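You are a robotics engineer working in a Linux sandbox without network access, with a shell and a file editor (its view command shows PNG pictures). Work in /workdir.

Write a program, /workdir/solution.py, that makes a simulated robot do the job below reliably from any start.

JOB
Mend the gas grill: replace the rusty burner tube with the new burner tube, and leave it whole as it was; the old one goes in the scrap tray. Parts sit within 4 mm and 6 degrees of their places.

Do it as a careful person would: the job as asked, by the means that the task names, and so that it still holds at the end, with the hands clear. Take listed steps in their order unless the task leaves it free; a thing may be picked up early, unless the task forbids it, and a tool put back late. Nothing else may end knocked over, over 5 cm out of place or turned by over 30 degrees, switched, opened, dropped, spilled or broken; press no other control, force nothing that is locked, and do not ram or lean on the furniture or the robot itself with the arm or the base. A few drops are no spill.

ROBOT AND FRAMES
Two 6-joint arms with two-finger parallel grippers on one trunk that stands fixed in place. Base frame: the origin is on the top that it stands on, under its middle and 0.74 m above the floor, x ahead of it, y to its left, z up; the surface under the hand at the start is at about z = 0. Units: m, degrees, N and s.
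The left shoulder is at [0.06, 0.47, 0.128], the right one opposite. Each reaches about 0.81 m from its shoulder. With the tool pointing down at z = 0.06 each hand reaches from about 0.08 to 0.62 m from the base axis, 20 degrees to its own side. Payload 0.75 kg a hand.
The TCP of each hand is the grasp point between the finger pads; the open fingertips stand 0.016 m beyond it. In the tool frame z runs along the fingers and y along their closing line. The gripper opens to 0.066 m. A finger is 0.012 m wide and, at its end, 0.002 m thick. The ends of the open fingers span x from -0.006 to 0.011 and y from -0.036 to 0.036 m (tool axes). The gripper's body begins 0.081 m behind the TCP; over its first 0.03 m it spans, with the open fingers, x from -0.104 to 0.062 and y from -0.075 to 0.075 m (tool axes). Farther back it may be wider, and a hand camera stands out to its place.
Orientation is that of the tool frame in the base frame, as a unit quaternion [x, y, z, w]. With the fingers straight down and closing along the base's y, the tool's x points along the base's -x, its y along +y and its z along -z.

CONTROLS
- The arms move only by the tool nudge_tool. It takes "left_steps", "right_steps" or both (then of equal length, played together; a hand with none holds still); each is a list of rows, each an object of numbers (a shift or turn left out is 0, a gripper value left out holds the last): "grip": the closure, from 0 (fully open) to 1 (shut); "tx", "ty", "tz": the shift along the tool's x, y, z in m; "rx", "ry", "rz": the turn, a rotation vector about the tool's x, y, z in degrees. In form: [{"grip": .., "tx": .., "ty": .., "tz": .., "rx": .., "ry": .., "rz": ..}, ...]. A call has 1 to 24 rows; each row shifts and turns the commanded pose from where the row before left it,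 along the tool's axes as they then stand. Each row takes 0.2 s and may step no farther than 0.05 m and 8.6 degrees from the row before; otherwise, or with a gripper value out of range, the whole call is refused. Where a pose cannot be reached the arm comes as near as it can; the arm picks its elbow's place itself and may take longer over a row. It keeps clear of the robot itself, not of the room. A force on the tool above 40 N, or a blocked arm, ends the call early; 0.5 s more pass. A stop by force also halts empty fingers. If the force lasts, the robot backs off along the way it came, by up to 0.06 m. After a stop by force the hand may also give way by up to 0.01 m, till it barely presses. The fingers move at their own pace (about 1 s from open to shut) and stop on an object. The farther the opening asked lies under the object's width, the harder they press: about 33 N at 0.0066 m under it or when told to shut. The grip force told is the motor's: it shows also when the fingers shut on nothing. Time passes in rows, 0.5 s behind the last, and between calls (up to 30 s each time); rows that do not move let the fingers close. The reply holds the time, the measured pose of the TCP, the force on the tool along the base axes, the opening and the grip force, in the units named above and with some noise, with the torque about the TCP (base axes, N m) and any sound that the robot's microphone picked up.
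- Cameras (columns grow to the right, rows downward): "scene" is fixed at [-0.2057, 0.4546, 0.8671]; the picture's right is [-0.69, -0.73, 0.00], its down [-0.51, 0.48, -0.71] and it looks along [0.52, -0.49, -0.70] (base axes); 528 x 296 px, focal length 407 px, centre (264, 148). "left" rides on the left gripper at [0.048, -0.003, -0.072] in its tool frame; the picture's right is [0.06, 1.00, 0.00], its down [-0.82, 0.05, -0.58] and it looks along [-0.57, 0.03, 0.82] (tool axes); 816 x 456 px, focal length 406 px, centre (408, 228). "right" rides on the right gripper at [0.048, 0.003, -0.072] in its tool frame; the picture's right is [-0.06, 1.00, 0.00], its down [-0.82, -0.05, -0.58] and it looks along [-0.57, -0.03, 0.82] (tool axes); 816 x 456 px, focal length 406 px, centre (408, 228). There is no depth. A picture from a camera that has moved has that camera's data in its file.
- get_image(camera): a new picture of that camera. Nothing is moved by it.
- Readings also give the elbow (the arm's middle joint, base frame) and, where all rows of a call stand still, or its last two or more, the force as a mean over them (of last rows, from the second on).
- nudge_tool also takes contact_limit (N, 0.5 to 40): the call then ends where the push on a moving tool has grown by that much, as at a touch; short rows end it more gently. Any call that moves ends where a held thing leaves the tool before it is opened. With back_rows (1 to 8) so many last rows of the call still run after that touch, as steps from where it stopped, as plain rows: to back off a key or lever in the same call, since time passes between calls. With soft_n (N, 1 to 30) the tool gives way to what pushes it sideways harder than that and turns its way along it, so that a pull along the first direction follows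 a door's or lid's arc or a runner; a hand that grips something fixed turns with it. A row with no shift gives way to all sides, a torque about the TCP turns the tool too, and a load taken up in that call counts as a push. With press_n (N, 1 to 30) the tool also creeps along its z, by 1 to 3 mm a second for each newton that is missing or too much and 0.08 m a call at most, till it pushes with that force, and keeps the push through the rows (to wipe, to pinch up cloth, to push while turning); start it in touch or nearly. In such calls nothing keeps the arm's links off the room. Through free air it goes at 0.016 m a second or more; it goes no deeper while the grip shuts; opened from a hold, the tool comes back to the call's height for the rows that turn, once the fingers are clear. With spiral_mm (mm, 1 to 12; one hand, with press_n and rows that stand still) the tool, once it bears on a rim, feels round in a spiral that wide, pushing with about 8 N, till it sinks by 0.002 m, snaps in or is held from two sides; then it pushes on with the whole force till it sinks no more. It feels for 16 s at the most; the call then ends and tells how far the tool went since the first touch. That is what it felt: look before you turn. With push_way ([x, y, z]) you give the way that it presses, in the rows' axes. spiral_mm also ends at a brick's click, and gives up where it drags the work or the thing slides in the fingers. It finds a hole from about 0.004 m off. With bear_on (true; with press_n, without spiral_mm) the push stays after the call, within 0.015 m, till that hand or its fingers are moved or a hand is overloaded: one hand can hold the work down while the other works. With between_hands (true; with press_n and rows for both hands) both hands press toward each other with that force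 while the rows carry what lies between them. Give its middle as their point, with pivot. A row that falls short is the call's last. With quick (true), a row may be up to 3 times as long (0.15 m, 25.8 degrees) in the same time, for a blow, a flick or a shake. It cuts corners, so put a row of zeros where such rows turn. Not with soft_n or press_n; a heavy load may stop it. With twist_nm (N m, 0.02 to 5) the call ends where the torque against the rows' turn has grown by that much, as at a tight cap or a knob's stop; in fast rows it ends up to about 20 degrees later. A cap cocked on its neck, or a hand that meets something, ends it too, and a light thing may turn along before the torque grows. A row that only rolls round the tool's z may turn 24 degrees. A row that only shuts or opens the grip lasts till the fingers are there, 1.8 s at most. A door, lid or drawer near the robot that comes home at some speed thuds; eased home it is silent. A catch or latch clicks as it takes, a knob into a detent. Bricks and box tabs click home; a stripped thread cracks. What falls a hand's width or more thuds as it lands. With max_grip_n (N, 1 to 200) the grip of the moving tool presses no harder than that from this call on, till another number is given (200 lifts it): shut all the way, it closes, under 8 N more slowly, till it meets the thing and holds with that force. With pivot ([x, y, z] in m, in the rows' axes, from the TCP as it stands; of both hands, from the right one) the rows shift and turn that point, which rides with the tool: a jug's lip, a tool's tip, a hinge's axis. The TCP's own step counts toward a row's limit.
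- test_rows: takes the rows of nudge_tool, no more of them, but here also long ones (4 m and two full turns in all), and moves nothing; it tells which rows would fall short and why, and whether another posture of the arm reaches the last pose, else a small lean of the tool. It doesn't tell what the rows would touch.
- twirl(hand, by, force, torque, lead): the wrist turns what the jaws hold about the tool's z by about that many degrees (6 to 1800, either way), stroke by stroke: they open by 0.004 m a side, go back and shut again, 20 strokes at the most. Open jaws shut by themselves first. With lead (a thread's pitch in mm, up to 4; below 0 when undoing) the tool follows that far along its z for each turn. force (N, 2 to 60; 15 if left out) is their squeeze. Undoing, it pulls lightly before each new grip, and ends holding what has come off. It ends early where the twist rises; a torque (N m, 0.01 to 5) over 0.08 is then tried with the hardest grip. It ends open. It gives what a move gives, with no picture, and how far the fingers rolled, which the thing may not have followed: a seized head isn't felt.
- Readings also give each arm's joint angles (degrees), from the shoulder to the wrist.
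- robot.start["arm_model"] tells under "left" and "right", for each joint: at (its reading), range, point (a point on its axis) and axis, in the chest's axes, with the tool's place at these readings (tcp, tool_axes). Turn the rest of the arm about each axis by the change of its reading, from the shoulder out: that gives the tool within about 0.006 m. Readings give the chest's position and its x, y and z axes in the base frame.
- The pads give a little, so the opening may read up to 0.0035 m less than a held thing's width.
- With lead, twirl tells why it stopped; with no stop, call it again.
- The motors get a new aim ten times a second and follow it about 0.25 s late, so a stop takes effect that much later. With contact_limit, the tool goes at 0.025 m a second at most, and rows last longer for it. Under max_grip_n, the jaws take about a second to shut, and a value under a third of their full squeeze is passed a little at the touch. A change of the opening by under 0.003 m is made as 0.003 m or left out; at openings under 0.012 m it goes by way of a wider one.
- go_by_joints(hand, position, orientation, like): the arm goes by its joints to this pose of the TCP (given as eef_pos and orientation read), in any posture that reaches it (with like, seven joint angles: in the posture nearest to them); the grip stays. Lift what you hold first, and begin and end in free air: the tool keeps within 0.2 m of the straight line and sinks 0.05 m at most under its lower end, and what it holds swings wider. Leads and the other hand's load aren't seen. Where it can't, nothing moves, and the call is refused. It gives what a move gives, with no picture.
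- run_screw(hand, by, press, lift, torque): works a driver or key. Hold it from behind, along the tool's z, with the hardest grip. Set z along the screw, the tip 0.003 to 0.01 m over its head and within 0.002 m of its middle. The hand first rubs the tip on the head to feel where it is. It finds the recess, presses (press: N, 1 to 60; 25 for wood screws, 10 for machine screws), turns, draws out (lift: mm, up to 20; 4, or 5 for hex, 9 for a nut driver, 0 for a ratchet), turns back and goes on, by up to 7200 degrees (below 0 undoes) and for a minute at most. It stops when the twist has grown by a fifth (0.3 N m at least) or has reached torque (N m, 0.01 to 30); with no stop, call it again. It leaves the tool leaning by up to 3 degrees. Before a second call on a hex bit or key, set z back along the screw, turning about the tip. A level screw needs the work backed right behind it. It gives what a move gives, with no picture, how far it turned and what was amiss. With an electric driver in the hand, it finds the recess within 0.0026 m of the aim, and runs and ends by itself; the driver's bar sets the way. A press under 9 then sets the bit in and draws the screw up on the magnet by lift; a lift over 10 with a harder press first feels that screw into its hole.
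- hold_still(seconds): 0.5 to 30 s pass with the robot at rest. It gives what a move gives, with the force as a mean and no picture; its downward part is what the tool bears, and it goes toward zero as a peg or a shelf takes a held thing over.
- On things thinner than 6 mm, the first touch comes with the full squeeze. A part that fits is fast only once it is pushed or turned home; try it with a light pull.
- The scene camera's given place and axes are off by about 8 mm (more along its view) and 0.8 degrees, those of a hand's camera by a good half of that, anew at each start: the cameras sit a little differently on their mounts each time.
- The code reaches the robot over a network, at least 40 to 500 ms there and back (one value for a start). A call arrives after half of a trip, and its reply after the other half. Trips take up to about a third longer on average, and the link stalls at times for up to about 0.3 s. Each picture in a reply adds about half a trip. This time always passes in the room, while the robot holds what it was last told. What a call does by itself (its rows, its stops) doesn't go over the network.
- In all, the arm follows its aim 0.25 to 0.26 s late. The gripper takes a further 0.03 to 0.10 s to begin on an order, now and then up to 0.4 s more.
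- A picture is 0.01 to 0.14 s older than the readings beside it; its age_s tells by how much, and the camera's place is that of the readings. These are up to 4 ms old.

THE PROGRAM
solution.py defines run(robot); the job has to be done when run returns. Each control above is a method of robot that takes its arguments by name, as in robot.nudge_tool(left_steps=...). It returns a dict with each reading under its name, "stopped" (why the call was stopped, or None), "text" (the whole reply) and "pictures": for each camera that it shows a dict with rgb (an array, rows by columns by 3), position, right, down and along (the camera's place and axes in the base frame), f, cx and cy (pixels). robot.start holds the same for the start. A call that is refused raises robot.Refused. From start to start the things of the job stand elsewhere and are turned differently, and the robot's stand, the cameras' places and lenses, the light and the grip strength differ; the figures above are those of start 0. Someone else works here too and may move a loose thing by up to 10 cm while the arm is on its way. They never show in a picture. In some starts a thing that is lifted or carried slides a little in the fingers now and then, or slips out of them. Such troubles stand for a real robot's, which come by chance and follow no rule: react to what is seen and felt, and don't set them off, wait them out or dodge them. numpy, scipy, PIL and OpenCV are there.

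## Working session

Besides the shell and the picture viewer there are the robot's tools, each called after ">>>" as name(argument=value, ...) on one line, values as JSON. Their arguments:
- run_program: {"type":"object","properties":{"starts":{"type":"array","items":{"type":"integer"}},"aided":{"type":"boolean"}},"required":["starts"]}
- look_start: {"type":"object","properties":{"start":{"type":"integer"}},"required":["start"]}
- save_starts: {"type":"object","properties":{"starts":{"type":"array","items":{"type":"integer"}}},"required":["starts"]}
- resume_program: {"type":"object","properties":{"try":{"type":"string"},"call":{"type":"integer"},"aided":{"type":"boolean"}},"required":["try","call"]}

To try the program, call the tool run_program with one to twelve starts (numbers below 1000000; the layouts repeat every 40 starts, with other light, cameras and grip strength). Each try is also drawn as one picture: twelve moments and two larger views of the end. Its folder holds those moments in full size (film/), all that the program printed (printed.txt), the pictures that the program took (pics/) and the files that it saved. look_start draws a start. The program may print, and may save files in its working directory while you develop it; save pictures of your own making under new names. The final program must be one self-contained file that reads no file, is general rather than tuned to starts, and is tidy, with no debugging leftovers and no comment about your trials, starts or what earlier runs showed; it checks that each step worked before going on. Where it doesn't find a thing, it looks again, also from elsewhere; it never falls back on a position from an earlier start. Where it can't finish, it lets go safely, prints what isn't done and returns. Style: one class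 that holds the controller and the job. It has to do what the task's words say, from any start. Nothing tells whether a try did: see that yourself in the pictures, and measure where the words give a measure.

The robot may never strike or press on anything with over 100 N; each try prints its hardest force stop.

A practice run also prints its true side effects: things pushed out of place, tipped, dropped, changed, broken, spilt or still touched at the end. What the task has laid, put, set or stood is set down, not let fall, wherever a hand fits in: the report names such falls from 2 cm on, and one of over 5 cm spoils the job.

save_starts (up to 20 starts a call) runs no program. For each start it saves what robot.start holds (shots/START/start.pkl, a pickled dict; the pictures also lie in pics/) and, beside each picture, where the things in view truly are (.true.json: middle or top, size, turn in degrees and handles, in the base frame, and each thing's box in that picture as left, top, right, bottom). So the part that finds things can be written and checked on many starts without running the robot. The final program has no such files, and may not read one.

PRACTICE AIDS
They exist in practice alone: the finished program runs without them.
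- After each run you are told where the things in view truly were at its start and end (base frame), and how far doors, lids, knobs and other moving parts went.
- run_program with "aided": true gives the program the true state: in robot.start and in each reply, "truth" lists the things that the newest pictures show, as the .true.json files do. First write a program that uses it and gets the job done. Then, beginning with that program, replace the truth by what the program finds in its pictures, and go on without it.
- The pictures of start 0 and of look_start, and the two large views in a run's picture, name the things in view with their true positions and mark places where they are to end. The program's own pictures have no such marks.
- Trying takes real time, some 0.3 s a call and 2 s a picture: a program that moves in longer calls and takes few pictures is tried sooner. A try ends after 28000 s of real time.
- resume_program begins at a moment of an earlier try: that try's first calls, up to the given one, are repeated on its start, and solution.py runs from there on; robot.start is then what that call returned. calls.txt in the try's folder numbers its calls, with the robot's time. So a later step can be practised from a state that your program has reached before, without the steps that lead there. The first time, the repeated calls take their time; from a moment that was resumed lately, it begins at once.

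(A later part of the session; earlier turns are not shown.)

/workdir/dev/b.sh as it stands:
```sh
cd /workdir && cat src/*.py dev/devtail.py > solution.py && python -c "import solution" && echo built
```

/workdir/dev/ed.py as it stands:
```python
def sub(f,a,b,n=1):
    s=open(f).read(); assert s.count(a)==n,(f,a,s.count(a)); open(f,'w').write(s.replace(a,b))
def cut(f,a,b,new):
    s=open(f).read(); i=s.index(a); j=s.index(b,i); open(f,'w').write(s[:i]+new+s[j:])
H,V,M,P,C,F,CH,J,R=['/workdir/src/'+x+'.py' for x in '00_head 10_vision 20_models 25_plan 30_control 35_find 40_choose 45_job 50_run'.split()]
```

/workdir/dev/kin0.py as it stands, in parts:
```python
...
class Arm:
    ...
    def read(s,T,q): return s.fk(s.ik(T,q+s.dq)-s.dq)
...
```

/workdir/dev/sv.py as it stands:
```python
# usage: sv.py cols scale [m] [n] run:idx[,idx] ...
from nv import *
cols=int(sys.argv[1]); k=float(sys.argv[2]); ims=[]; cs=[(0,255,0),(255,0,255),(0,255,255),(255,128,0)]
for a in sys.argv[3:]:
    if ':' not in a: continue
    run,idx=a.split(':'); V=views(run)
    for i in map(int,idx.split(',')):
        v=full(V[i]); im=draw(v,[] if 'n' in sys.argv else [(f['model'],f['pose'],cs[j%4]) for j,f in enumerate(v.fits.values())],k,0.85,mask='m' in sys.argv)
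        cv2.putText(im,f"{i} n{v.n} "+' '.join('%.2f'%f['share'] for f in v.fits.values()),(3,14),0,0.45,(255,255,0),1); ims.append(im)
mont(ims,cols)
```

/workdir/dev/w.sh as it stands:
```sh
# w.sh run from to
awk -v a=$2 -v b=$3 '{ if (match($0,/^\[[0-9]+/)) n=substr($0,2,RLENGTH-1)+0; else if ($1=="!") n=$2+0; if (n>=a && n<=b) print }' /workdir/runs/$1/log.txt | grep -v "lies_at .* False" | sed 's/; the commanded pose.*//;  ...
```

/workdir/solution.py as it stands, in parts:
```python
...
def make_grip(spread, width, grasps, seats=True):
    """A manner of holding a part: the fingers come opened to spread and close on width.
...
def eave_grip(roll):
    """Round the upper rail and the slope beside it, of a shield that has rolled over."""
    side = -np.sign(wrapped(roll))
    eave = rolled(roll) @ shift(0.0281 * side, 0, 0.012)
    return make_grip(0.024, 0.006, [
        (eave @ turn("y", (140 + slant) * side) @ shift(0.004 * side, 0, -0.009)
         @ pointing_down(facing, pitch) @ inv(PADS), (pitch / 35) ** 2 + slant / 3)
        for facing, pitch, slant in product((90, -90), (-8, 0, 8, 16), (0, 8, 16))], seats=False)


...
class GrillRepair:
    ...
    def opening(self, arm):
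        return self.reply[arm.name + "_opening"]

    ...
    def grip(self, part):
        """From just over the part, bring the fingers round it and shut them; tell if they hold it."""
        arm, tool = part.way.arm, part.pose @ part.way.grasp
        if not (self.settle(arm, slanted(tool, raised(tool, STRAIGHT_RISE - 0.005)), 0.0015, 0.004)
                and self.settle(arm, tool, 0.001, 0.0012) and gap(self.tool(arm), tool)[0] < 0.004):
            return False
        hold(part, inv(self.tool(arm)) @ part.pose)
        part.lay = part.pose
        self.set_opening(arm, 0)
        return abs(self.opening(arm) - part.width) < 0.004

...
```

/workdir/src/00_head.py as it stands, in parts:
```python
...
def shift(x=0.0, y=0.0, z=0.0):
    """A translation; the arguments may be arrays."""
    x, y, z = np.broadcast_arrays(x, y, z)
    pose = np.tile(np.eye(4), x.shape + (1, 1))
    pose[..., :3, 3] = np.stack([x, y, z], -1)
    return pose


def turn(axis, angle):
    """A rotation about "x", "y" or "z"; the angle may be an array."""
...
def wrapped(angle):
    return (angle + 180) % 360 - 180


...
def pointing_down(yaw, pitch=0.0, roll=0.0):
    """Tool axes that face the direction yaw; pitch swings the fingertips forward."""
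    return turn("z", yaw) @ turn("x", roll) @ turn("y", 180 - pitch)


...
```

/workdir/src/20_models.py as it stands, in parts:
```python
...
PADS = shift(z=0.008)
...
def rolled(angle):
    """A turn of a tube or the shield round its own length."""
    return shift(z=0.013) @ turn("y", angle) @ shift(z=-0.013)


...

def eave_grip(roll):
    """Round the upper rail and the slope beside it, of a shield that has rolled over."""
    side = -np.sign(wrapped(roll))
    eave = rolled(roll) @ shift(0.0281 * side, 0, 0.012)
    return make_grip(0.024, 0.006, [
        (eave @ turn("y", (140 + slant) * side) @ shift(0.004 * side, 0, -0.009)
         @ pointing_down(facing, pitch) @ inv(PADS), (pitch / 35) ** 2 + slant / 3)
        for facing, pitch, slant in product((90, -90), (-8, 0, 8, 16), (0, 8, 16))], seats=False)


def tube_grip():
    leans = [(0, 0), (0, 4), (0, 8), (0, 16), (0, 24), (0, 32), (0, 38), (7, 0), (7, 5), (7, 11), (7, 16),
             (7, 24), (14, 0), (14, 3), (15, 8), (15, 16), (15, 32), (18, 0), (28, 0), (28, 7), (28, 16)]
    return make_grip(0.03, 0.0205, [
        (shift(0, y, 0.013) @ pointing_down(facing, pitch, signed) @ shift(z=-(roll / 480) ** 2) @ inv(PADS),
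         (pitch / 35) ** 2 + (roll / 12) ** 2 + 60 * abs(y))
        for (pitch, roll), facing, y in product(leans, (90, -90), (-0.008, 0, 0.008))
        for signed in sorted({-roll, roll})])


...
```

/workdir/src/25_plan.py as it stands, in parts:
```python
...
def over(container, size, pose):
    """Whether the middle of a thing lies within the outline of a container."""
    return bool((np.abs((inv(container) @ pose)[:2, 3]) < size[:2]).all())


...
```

>>> resume_program(try="036_start122", call=158, aided=true)

```text
start 122: the program ran to its end; ended at 532 s after 95 calls; force stops 1, the hardest at 41 N; side effects: none; picture: runs/045_start122/film.png
truly, at the start (base frame, m): gas grill middle [0.355, 0.182, 0.064], turned -85.0 degrees; burner tube middle [0.37, 0.267, 0.058], turned -85.0 degrees; heat shield middle [0.366, 0.267, 0.088], turned -85.0 degrees; grill grate middle [0.366, 0.267, 0.116], turned -85.0 degrees; burner tube middle [0.305, -0.112, 0.013], turned -76.0 degrees; heat shield middle [0.38, 0.1, 0.088], turned -85.0 degrees; grill grate middle [0.38, 0.1, 0.116], turned -85.0 degrees; rusty burner tube middle [0.384, 0.1, 0.058], turned -85.0 degrees; scrap tray top [0.35, -0.285, 0.004], turned -90.0 degrees; scrap tray middle [0.35, -0.285, 0.014], turned -90.0 degrees
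truly, at the end (base frame, m): gas grill middle [0.355, 0.182, 0.064], turned -85.0 degrees; burner tube middle [0.37, 0.267, 0.058], turned -85.0 degrees; heat shield middle [0.366, 0.267, 0.088], turned -85.0 degrees; grill grate middle [0.366, 0.267, 0.116], turned -85.0 degrees; burner tube middle [0.305, -0.112, 0.013], turned -76.0 degrees; heat shield middle [0.194, 0.129, 0.012], turned 26.0 degrees; grill grate middle [0.428, 0.567, 0.009], turned 90.0 degrees; rusty burner tube middle [0.384, 0.1, 0.058], turned -85.0 degrees; scrap tray top [0.35, -0.285, 0.004], turned -90.0 degrees; scrap tray middle [0.35, -0.285, 0.014], turned -90.0 degrees; leaflet middle [0.647, -0.283, 0.133], turned -97.0 degrees
FAIL Stuck('no arm can bring the heat shield to the seat') calls 95 views 22 t 531.8 real 239 cpu 38 | 65:unseen hea, 72:loc hea, !85:stopped in row 9 (right , 85:nogrip hea
```

>>> resume_program(try="033_start170", call=302, aided=true)

```text
start 170: the program ran to its end; ended at 1115 s after 173 calls; force stops 0; side effects: none; picture: runs/046_start170/film.png
truly, at the start (base frame, m): gas grill middle [0.386, 0.194, 0.064], turned -130.0 degrees; burner tube middle [0.457, 0.244, 0.058], turned -130.0 degrees; heat shield middle [0.454, 0.247, 0.088], turned -130.0 degrees; grill grate middle [0.454, 0.247, 0.116], turned -130.0 degrees; burner tube middle [0.275, -0.138, 0.013], turned 69.0 degrees; heat shield middle [0.347, 0.117, 0.088], turned -130.0 degrees; grill grate middle [0.347, 0.117, 0.116], turned -130.0 degrees; rusty burner tube middle [0.35, 0.115, 0.058], turned -130.0 degrees; scrap tray middle [0.25, -0.285, 0.014], turned -90.0 degrees; leaflet middle [0.563, -0.327, 0.133], turned -96.0 degrees
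truly, at the end (base frame, m): gas grill middle [0.386, 0.194, 0.064], turned -130.0 degrees; heat shield middle [0.454, 0.247, 0.088], turned -130.0 degrees; grill grate middle [0.454, 0.247, 0.116], turned -130.0 degrees; burner tube middle [0.351, 0.114, 0.058], turned -129.0 degrees; heat shield middle [0.142, 0.191, 0.012], turned 14.0 degrees; grill grate middle [0.436, 0.558, 0.009], turned 90.0 degrees; rusty burner tube middle [0.247, -0.283, 0.017], turned 91.0 degrees; scrap tray top [0.25, -0.285, 0.004], turned -90.0 degrees; scrap tray middle [0.25, -0.285, 0.014], turned -90.0 degrees; leaflet middle [0.563, -0.327, 0.133], turned -96.0 degrees
FAIL Stuck('no arm can bring the heat shield to the seat') calls 173 views 34 t 1114.6 real 421 cpu 56 | 68:unseen hea, 75:loc hea, 86:nogrip hea, 99:nogrip hea, 112:nogrip hea, 125:nogrip hea, 139:nogrip hea, 153:nogrip hea, 167:nogrip hea
```

```bash
cd /workdir; bash dev/w.sh 046_start170 75 130 210 | head -30; bash dev/w.sh 045_start122 70 95 200 | head -14;  cd dev; python sv.py 3 0.6 045_start122:19,20 046_start170:20,21,22,23
```

```text
[75 v19] locate heat shield True (0.146 0.202 0.003 yaw 5 tilt 0.2) roll 206 TRUE err [ 1.6 -1.2 3.6] yaw 0 tilt 153
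[75 v19] PLAN heat shield upright -> table left 19.8 (-90 p8 r-2 y0) (0.240 -0.070 0.000 yaw 45 tilt 0.0)
[78 v20] recognise heat shield True 0.88/109 0.51/52 (0.146 0.201 0.001 yaw 5 tilt 0.3) roll 206 [ 0.5 -0.6 -1.3 -0.1 -0. 0.1] TRUE err [ 2.2 -1.7 2.2] yaw 0 tilt 153
[81 v21] recognise heat shield True 0.75/77 0.48/52 (0.147 0.200 0.000 yaw 5 tilt 0.5) roll 206 [ 0.6 -0.9 -1.2 -0.2 -0. 0. ] TRUE err [ 2.8 -2.5 1. ] yaw 0 tilt 153
[83 v21] settle 2 [0.2 0.7 1.7] 0.43
[85 v21] settle 2 [ 0.4 -0.6 0.1] 0.37
[86 v21] grip False 0.75/77 0.48/52 op 0.0130
[87 v21] touch miss(grill axes) [-0.4 0.3 1.8] [ 0.4 0.1 -0.2] F [-1.3 -4.5 15. ]
[90 v21] PLAN heat shield upright -> aside left 17.9 (-89 p16 r-2 y49) (0.147 0.220 0.000 yaw 5 tilt 0.5)
[92 v22] recognise heat shield True 0.91/142 0.47/67 (0.145 0.200 0.000 yaw 7 tilt 0.5) roll 206 [-2.4 -0.6 0.1 0. -0. 1. ] TRUE err [ 2.5 -2.3 1.2] yaw -0 tilt 153
[95 v23] recognise heat shield True 0.84/105 0.51/61 (0.145 0.199 0.000 yaw 7 tilt 0.5) roll 206 [ 0.6 -0.7 0.2 0. -0. 0.1] TRUE err [ 3.2 -2.9 1.4] yaw -0 tilt 153
[97 v23] settle 2 [-0.2 0.7 0.2] 0.41
[98 v23] settle 1 [-0.8 -0.6 0.4] 0.44
[99 v23] grip False 0.84/105 0.51/61 op 0.0147
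[100 v23] touch miss(grill axes) [0.4 1.7 3.8] [ 0.8 -0.5 0. ] F [-3.6 -3.9 15.2]
[103 v23] PLAN heat shield upright -> aside left 22.0 (-89 p16 r-2 y49) (0.145 0.219 0.000 yaw 7 tilt 0.5)
[105 v24] recognise heat shield True 0.88/140 0.47/67 (0.144 0.197 0.000 yaw 8 tilt 0.5) roll 206 [-1.4 -2.2 -0.1 0. -0. 1.3] TRUE err [ 2.1 -2.3 1.3] yaw -0 tilt 153
[108 v25] recognise heat shield True 0.80/100 0.52/65 (0.145 0.196 0.000 yaw 8 tilt 0.5) roll 206 [ 0.6 -0.4 0.1 -0.1 -0. 0. ] TRUE err [ 2.8 -2.6 1.4] yaw -0 tilt 153
[110 v25] settle 2 [ 0.7 -0.4 0.5] 0.20
[111 v25] settle 1 [ 0.1 -0.2 1. ] 0.18
[112 v25] grip False 0.80/100 0.52/65 op 0.0141
[113 v25] touch miss(grill axes) [0.5 2. 4.3] [ 0.9 -0.5 -0.1] F [-3.2 -4.6 13.5]
[116 v25] PLAN heat shield upright -> aside left 22.4 (-89 p16 r-2 y49) (0.145 0.216 0.000 yaw 8 tilt 0.5)
[118 v26] recognise heat shield True 0.88/137 0.47/68 (0.144 0.194 -0.000 yaw 9 tilt 0.5) roll 206 [-0.6 -2. -0.5 -0. -0. 1.2] TRUE err [ 2.4 -1.6 1. ] yaw 0 tilt 153
[121 v27] recognise heat shield True 0.81/99 0.51/63 (0.145 0.194 0.000 yaw 9 tilt 0.4) roll 207 [ 0.5 -0.7 0.5 0.1 -0. 0. ] TRUE err [ 3.1 -2.3 1.5] yaw 0 tilt 153
[123 v27] settle 2 [ 0.1 -0.1 0.8] 0.12
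[124 v27] settle 1 [ 0.9 -0.4 0.7] 0.37
[125 v27] grip False 0.81/99 0.51/63 op 0.0141
[126 v27] touch miss(grill axes) [-0.2 0.9 2.2] [ 0.3 -0.3 -0.3] F [-3.4 -3.6 14.3]
[129 v27] PLAN heat shield upright -> aside left 23.7 (-89 p16 r-3 y49) (0.145 0.214 0.000 yaw 9 tilt 0.4)
[72 v18] locate heat shield True (0.195 0.128 -0.003 yaw 25 tilt 1.0) roll 205 TRUE err [ 0.5 -0.7 -1.6] yaw -1 tilt 153
[72 v18] PLAN heat shield upright -> aside right 29.5 (+94 p15 r-15 y-98) (0.175 0.028 -0.003 yaw 25 tilt 1.0)
[78 v19] recognise heat shield True 0.76/144 0.47/78 (0.196 0.133 0.002 yaw 25 tilt 0.3) roll 206 [ 2.8 3.6 4.8 1.3 -0. 0. ] TRUE err [1.6 3.6 3.2] yaw -1 tilt 153
[81 v20] recognise heat shield True 0.73/111 0.45/68 (0.196 0.135 0.001 yaw 25 tilt 0.3) roll 206 [ 1.7 1.8 -0.8 -0. 0. 0. ] TRUE err [2.3 6. 2.4] yaw -1 tilt 153
[83 v20] settle 2 [1.3 0.3 0.6] 0.33
 ! 85 nudge_tool stopped in row 9 (right hand): the force on the tool passed its limit at 41 N (the readings are from after the stop)
[85 v20] settle 2 [-4. 7. 25.9] 2.95
[85 v20] grip False 0.73/111 0.45/68 op 0.0228
[86 v20] touch miss(grill axes) [-0.6 -0.8 1.3] [-0.1 -0.1 -0.1] F [ 2.5 -1.9 -2.3]
[93 v21] search_grill 0.96/78 0.89/267 [ 0. 0. 0. 0. 0. -0.] [ 1.1 -0.4 -0.3 -0.1 0.1 -0.1]
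[93 v21] PLAN heat shield upright -> aside right 34.0 (+92 p8 r-14 y-98) (0.176 0.035 0.001 yaw 25 tilt 0.3)
Traceback (most recent call last):
 File "solution.py", line 2098, in run
 try: x.mend(); end='DONE'
pictures 26 log 22
pictures 37 log 34
```

View /workdir/dev/a.png

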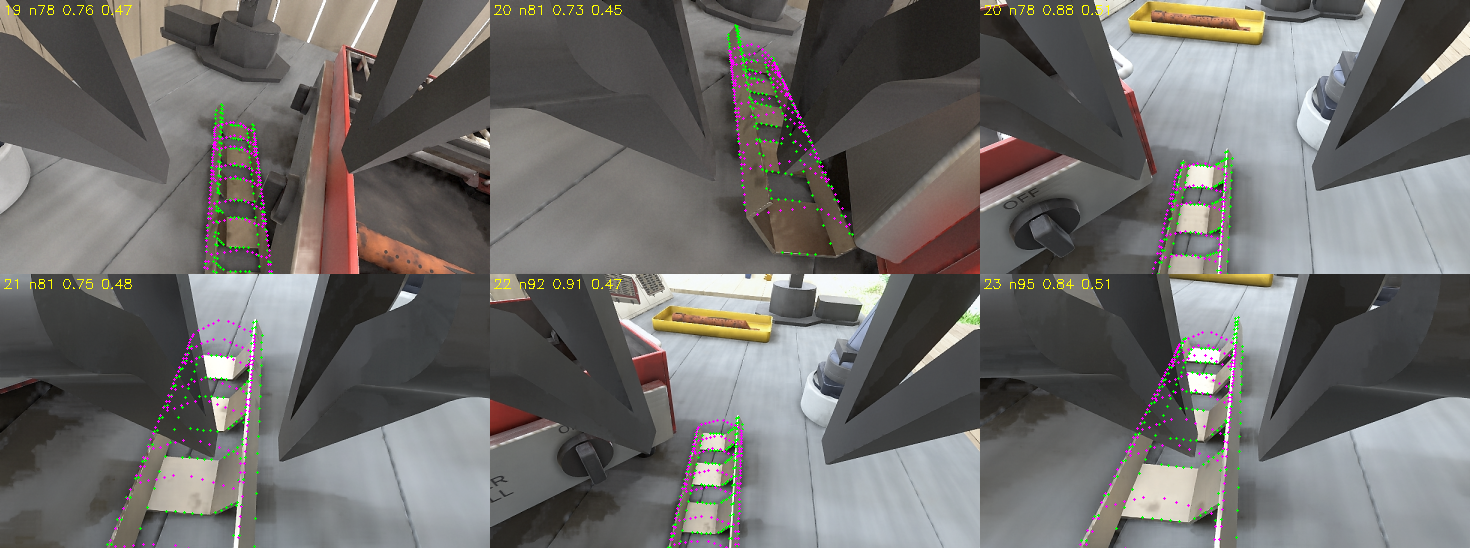

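```bash
cd /workdir; cat > /tmp/e.py <<'E'
exec(open('/workdir/dev/ed.py').read())
sub(J,"return abs(self.opening(arm) - part.width) < 0.004","return part.width - 0.004 < self.opening(arm) < (part.width + part.spread) / 2")
sub(M,"make_grip(0.024, 0.006, [","make_grip(0.025, 0.006, [")
E
python /tmp/e.py; cat src/*.py dev/devtail.py dev/x8.py > solution.py; python -c "import solution" && echo ok
```

```text
ok
```

>>> resume_program(try="033_start170", call=302, aided=true)

```text
start 170: the program ran to its end; ended at 1522 s after 294 calls; force stops 1, the hardest at 44 N; side effects: gg tent r is still touched; picture: runs/047_start170/film.png
truly, at the start (base frame, m): gas grill middle [0.386, 0.194, 0.064], turned -130.0 degrees; burner tube middle [0.457, 0.244, 0.058], turned -130.0 degrees; heat shield middle [0.454, 0.247, 0.088], turned -130.0 degrees; grill grate middle [0.454, 0.247, 0.116], turned -130.0 degrees; burner tube middle [0.275, -0.138, 0.013], turned 69.0 degrees; heat shield middle [0.347, 0.117, 0.088], turned -130.0 degrees; grill grate middle [0.347, 0.117, 0.116], turned -130.0 degrees; rusty burner tube middle [0.35, 0.115, 0.058], turned -130.0 degrees; scrap tray middle [0.25, -0.285, 0.014], turned -90.0 degrees; leaflet middle [0.563, -0.327, 0.133], turned -96.0 degrees
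truly, at the end (base frame, m): gas grill middle [0.386, 0.194, 0.064], turned -130.0 degrees; heat shield middle [0.454, 0.247, 0.088], turned -130.0 degrees; grill grate middle [0.454, 0.247, 0.116], turned -130.0 degrees; burner tube middle [0.351, 0.114, 0.058], turned -129.0 degrees; heat shield middle [0.039, 0.361, 0.106], turned 8.0 degrees; grill grate middle [0.436, 0.558, 0.009], turned 90.0 degrees; rusty burner tube middle [0.247, -0.283, 0.017], turned 91.0 degrees; scrap tray top [0.25, -0.285, 0.004], turned -90.0 degrees; scrap tray middle [0.25, -0.285, 0.014], turned -90.0 degrees; leaflet middle [0.563, -0.327, 0.133], turned -96.0 degrees
FAIL Stuck('the heat shield cannot be set down') calls 294 views 63 t 1521.6 real 988 cpu 183 | 68:unseen hea, 75:loc hea, 85:drag hea, 91:unseen hea, 121:loc hea, 132:drag hea, 138:unseen hea, 141:unseen hea, 148:loc hea, 163:drag hea, 169:unseen hea, 172:unseen hea, 179:loc hea, 192:drag hea, 198:unseen hea, 201:unseen hea, 208:loc hea, 220:drag hea, 226:unseen hea, 229:unseen hea, 236:loc hea, 259:blind hea, !261:stopped in row 22 (left , 262:retreat hea, !271:left hand out of reach, , 273:retreat hea, !275:left hand out of reach, , !276:left hand out of reach, , 276:retreat hea, !278:left
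```

```bash
cd /workdir; bash dev/w.sh 047_start170 75 295 210 | grep -v settle | grep -v "recognise.*True" | head -70; cd dev; python sv.py 3 0.6 047_start170:22,23,57,58,59,60
```

```text
[75 v19] locate heat shield True (0.145 0.200 0.003 yaw 5 tilt 0.3) roll 206 TRUE err [ 1.5 -2.9 4. ] yaw 0 tilt 153
[75 v19] PLAN heat shield upright -> aside left 16.7 (-90 p8 r-2 y49) (0.145 0.220 0.003 yaw 5 tilt 0.3)
[85 v21] grip True 0.84/117 0.45/63 op 0.0130
[86 v21] touch miss(grill axes) [ 7.7 11.9 10.4] [ 3.3 -1.5 -1.7] F [ 4.8 6.8 15.5]
[86 v21] drag (0.149 0.204 0.018 yaw 4 tilt 3.9)
[87 v21] touch miss(grill axes) [-0.5 0.3 0.5] [ 0.1 -0.1 -0. ] F [-1.6 -3.1 11.1]
[91 v22] recognise heat shield False 0.37/65 0.51/76 
[94 v23] PLAN heat shield upright -> table left 19.3 (-89 p16 r-2 y0) (0.255 -0.085 0.000 yaw 45 tilt 0.0)
[105 v25] grip True 0.76/76 0.51/60 op 0.0141
[106 v26] in hand 0.60/51 0.47/16 op 0.0141 slide [ -0.8 -33.2 -25.7 31.4 -3.7 -2. ] skew 25.7 at (0.146 0.171 -0.023 yaw -2 tilt 30.6) F [-0.9 5.7 15.1] TRUE err [ 6.7 -44.8 -24.1] yaw -4 tilt 152
[110 v26] touch miss(grill axes) [-0.7 -0.7 0.8] [ 0.2 -0.2 -0.4] F [ 0.6 0.6 -1.4]
[121 v29] locate heat shield True (0.145 0.194 0.002 yaw 10 tilt 0.5) roll 154 TRUE err [ 0.4 -2.9 2.7] yaw -0 tilt 153
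[121 v29] PLAN heat shield upright -> aside left 14.2 (-90 p16 r2 y49) (0.105 0.214 0.002 yaw 10 tilt 0.5)
[132 v31] grip True 0.84/99 0.52/68 op 0.0134
[133 v31] touch miss(grill axes) [ 6. 14.1 11.2] [ 2.5 -2.2 2. ] F [-0.1 8.9 16.6]
[133 v31] drag (0.115 0.199 0.017 yaw 12 tilt 3.8)
[134 v31] touch miss(grill axes) [ 0.9 -0.3 2. ] [ 0.1 -0.5 0.2] F [-2.5 -5.5 12.8]
[138 v32] recognise heat shield False 0.48/50 0.47/65 
[141 v33] recognise heat shield False 0.48/109 0.53/94 
[148 v35] locate heat shield True (0.118 0.203 0.002 yaw 12 tilt 0.5) roll 154 TRUE err [ 0.7 -2. 3.2] yaw 0 tilt 153
[148 v35] PLAN heat shield upright -> aside left 10.4 (-88 p16 r-6 y49) (0.098 0.203 0.002 yaw 12 tilt 0.5)
[163 v37] grip True 0.86/103 0.46/59 op 0.0109
[164 v37] touch miss(grill axes) [-0. 9.4 8.1] [ 1.6 -1.1 2.2] F [-2.5 6.1 13.4]
[164 v37] drag (0.107 0.196 0.013 yaw 14 tilt 2.4)
[165 v37] touch miss(grill axes) [-0.4 -0.3 0.3] [ 0. -0.1 -0. ] F [1.5 2.8 0.2]
[169 v38] recognise heat shield False 0.48/78 0.44/72 
[172 v39] recognise heat shield False 0.51/112 0.57/107 
[179 v41] locate heat shield True (0.112 0.200 0.001 yaw 16 tilt 0.7) roll 154 TRUE err [ 0.7 -2.7 2.4] yaw -0 tilt 153
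[179 v41] PLAN heat shield upright -> aside left 7.6 (-88 p16 r-6 y49) (0.092 0.200 0.001 yaw 16 tilt 0.7)
[192 v43] grip True 0.87/101 0.49/65 op 0.0101
[193 v43] touch miss(grill axes) [ 0.6 11.4 8.4] [ 1.9 -1.4 1.7] F [-2.1 6.3 12.1]
[193 v43] drag (0.102 0.191 0.013 yaw 18 tilt 3.1)
[194 v43] touch miss(grill axes) [-0.6 -0.6 0.4] [ 0.1 -0.1 0.1] F [ 2.4 1. -1.4]
[198 v44] recognise heat shield False 0.44/67 0.47/71 
[201 v45] recognise heat shield False 0.53/121 0.58/109 
[208 v47] locate heat shield True (0.105 0.196 0.000 yaw 19 tilt 1.0) roll 155 TRUE err [ 0.4 -3.6 1.4] yaw 1 tilt 153
[208 v47] PLAN heat shield upright -> aside left 9.3 (-90 p0 r-7 y49) (0.085 0.216 0.000 yaw 19 tilt 1.0)
[220 v49] grip True 0.83/99 0.50/58 op 0.0090
[221 v49] touch miss(grill axes) [ 5.9 13.2 9.8] [ 2.2 -2. 2.3] F [ 2.9 9.2 16.3]
[221 v49] drag (0.094 0.202 0.014 yaw 21 tilt 4.0)
[222 v49] touch miss(grill axes) [ 0.2 -0.2 0.5] [ 0.1 -0.1 0.2] F [0.7 0.4 5.9]
[226 v50] recognise heat shield False 0.46/89 0.55/85 
[229 v51] recognise heat shield False 0.46/100 0.58/101 
[236 v53] locate heat shield True (0.098 0.207 0.003 yaw 22 tilt 0.2) roll 155 TRUE err [ 0.7 -3.2 4. ] yaw -0 tilt 153
[236 v53] PLAN heat shield upright -> table left 12.8 (-88 p16 r-7 y0) (0.150 -0.070 0.000 yaw -30 tilt 0.0)
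[247 v55] grip True 0.85/73 0.48/50 op 0.0101
[248 v56] in hand 0.53/50 0.58/22 op 0.0101 slide [ -2.8 -32.9 -27.4 31.3 -0.3 -3.6] skew 25.6 at (0.109 0.173 -0.025 yaw 20 tilt 30.4) F [-3. 5.8 15.8] TRUE err [ 10.6 -44.1 -27.8] yaw -1 tilt 149
[252 v57] in hand 0.70/47 0.50/17 op 0.0055 slide [ 7.7 -52.8 34.8 -20.1 -12.6 3.2] skew 11.2 at (0.137 0.133 0.207 yaw 27 tilt 31.2) F [ 0.5 -1.2 -1. ] TRUE err [ 32.6 -86.5 52.2] yaw -23 tilt 128
[256 v58] in hand 0.71/49 op 0.0055 slide [ 1.9 -1.2 0.8 -1. -1.8 0.4] skew 12.5 at (0.157 -0.073 0.175 yaw -30 tilt 12.2) F [-2.1 3.6 -3.9] TRUE err [-49.1 -89. -9.3] yaw -7 tilt 140
[259 v59] in hand 0.48/31 0.42/17 op 0.0086 slide [-0. 0. 0. 0. 0. -0.] skew 12.5 at (0.150 -0.087 0.067 yaw -27 tilt 12.3) F [-3. -4.9 27.7] TRUE err [ -47.9 -102.3 -11.8] yaw 12 tilt 136
 ! 261 nudge_tool stopped in row 22 (left hand): the force on the tool passed its limit at 44 N (the readings are from after the stop)
[261 v59] touch miss(grill axes) [24.5 3.1 42.3] [ 1.7 -4.5 2.3] F [ 2. -0.2 4.5]
[262 v59] RETREAT heat shield 3.4 (0.075 0.215 0.000 yaw -15 tilt 0.0)
[265 v60] in hand 0.73/49 0.54/25 op 0.0063 slide [-21.5 -29.3 -55.3 22. 6.9 -6. ] skew 27.1 at (0.065 0.193 0.108 yaw -20 tilt 25.8) F [ 0.5 -0.4 -0.3] TRUE err [ -45.1 -146.9 -79.6] yaw 19 tilt 128
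[268 v61] in hand 0.75/51 op 0.0061 slide [ 0.2 -0.1 0.2 -0.2 0.2 0.2] skew 26.9 at (0.092 0.237 0.080 yaw -15 tilt 26.5) F [ 1.6 0.2 -0.1] TRUE err [ -31.5 -149.5 -81.2] yaw 21 tilt 126
 ! 271 nudge_tool None ["left hand out of reach, approached as far as the arm can: row 12 (row 12: the arm would meet the robot's body; short by 0.003 m and 0.0 degrees)"]
[271 v61] touch miss(grill axes) [ 5.2 11.3 56.4] [ 1.1 -1.8 4.1] F [ 1.9 1.8 29. ]
[273 v61] RETREAT heat shield 3.7 (0.315 0.410 0.000 yaw 105 tilt 0.0)
 ! 275 nudge_tool None ["left hand out of reach, approached as far as the arm can: row 8 (row 8: the arm would meet the robot's body; short by 0.002 m and 4.0 degrees)"]
 ! 276 nudge_tool None ["left hand out of reach, approached as far as the arm can: row 5 (row 5: the arm would meet the robot's body; short by 0.003 m and 1.0 degrees)"]
[276 v61] RETREAT heat shield 7.5 (0.300 -0.130 0.000 yaw 75 tilt 0.0)
 ! 278 nudge_tool None ["left hand out of reach, approached as far as the arm can: row 15 (row 15: the arm would meet the robot's body; short by 0.026 m and 0.0 degrees)"]
 ! 279 nudge_tool None ["left hand out of reach, approached as far as the arm can: row 9 (row 9: the arm would meet the robot's body; short by 0.027 m and 0.0 degrees)"]
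[279 v61] RETREAT heat shield 7.7 (0.615 0.470 0.000 yaw 135 tilt 0.0)
Traceback (most recent call last):
 File "solution.py", line 2098, in run
 try: x.mend(); end='DONE'
 ~~~~~~^^
 File "solution.py", line 2140, in mend
 s.bring(p,SEAT)
pictures 66 log 63
```

View /workdir/dev/a.png

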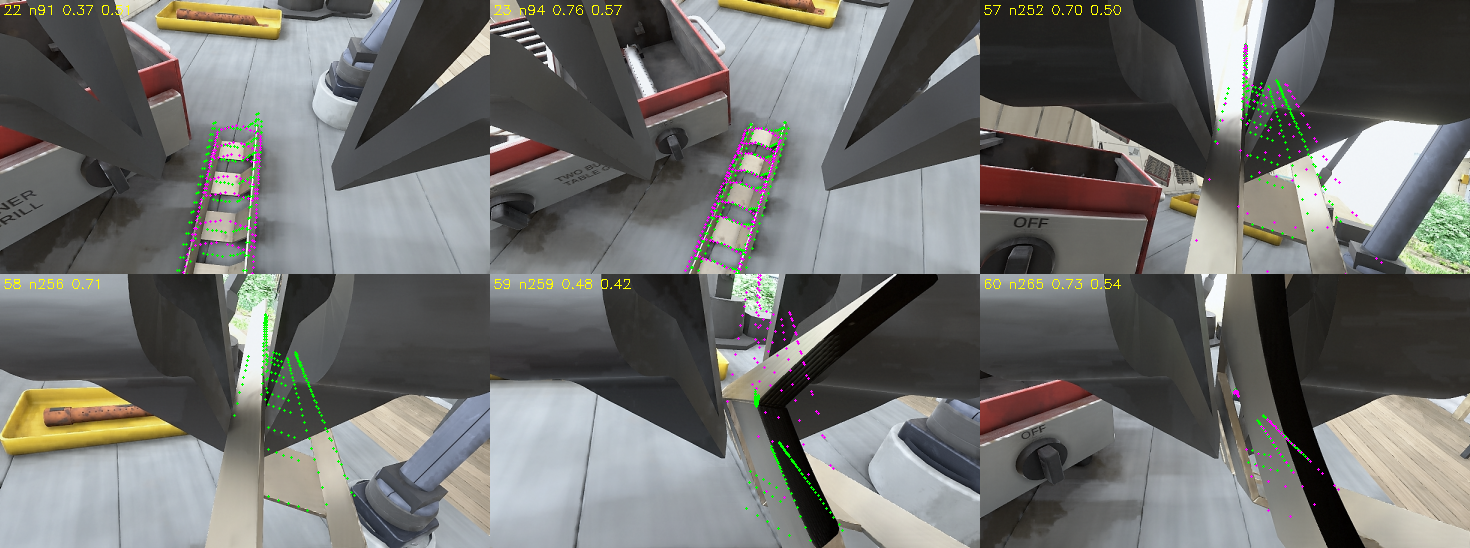

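```bash
cd /workdir; cat > /tmp/e.py <<'E'
exec(open('/workdir/dev/ed.py').read())
sub(J,"return part.width - 0.004 < self.opening(arm) < (part.width + part.spread) / 2","return abs(self.opening(arm) - part.width) < 0.004")
cut(M,'def eave_grip(roll):','def tube_grip():','''def eave_grip(roll):
    """Round the upper rail and the slope beside it, of a shield that has rolled over."""
    side = -np.sign(wrapped(roll))
    eave = rolled(roll) @ shift(0.0281 * side, 0, 0.012) @ turn("y", 140 * side) @ shift(0.004 * side)
    return make_grip(0.024, 0.006, [
        (eave @ shift(z=-0.009) @ pointing_down(facing, pitch) @ inv(PADS), (pitch / 35) ** 2)
        for facing, pitch in product((90, -90), (-8, 0, 8, 16))], seats=False)


''')
E
python /tmp/e.py; bash dev/b.sh
```

```text
built
```

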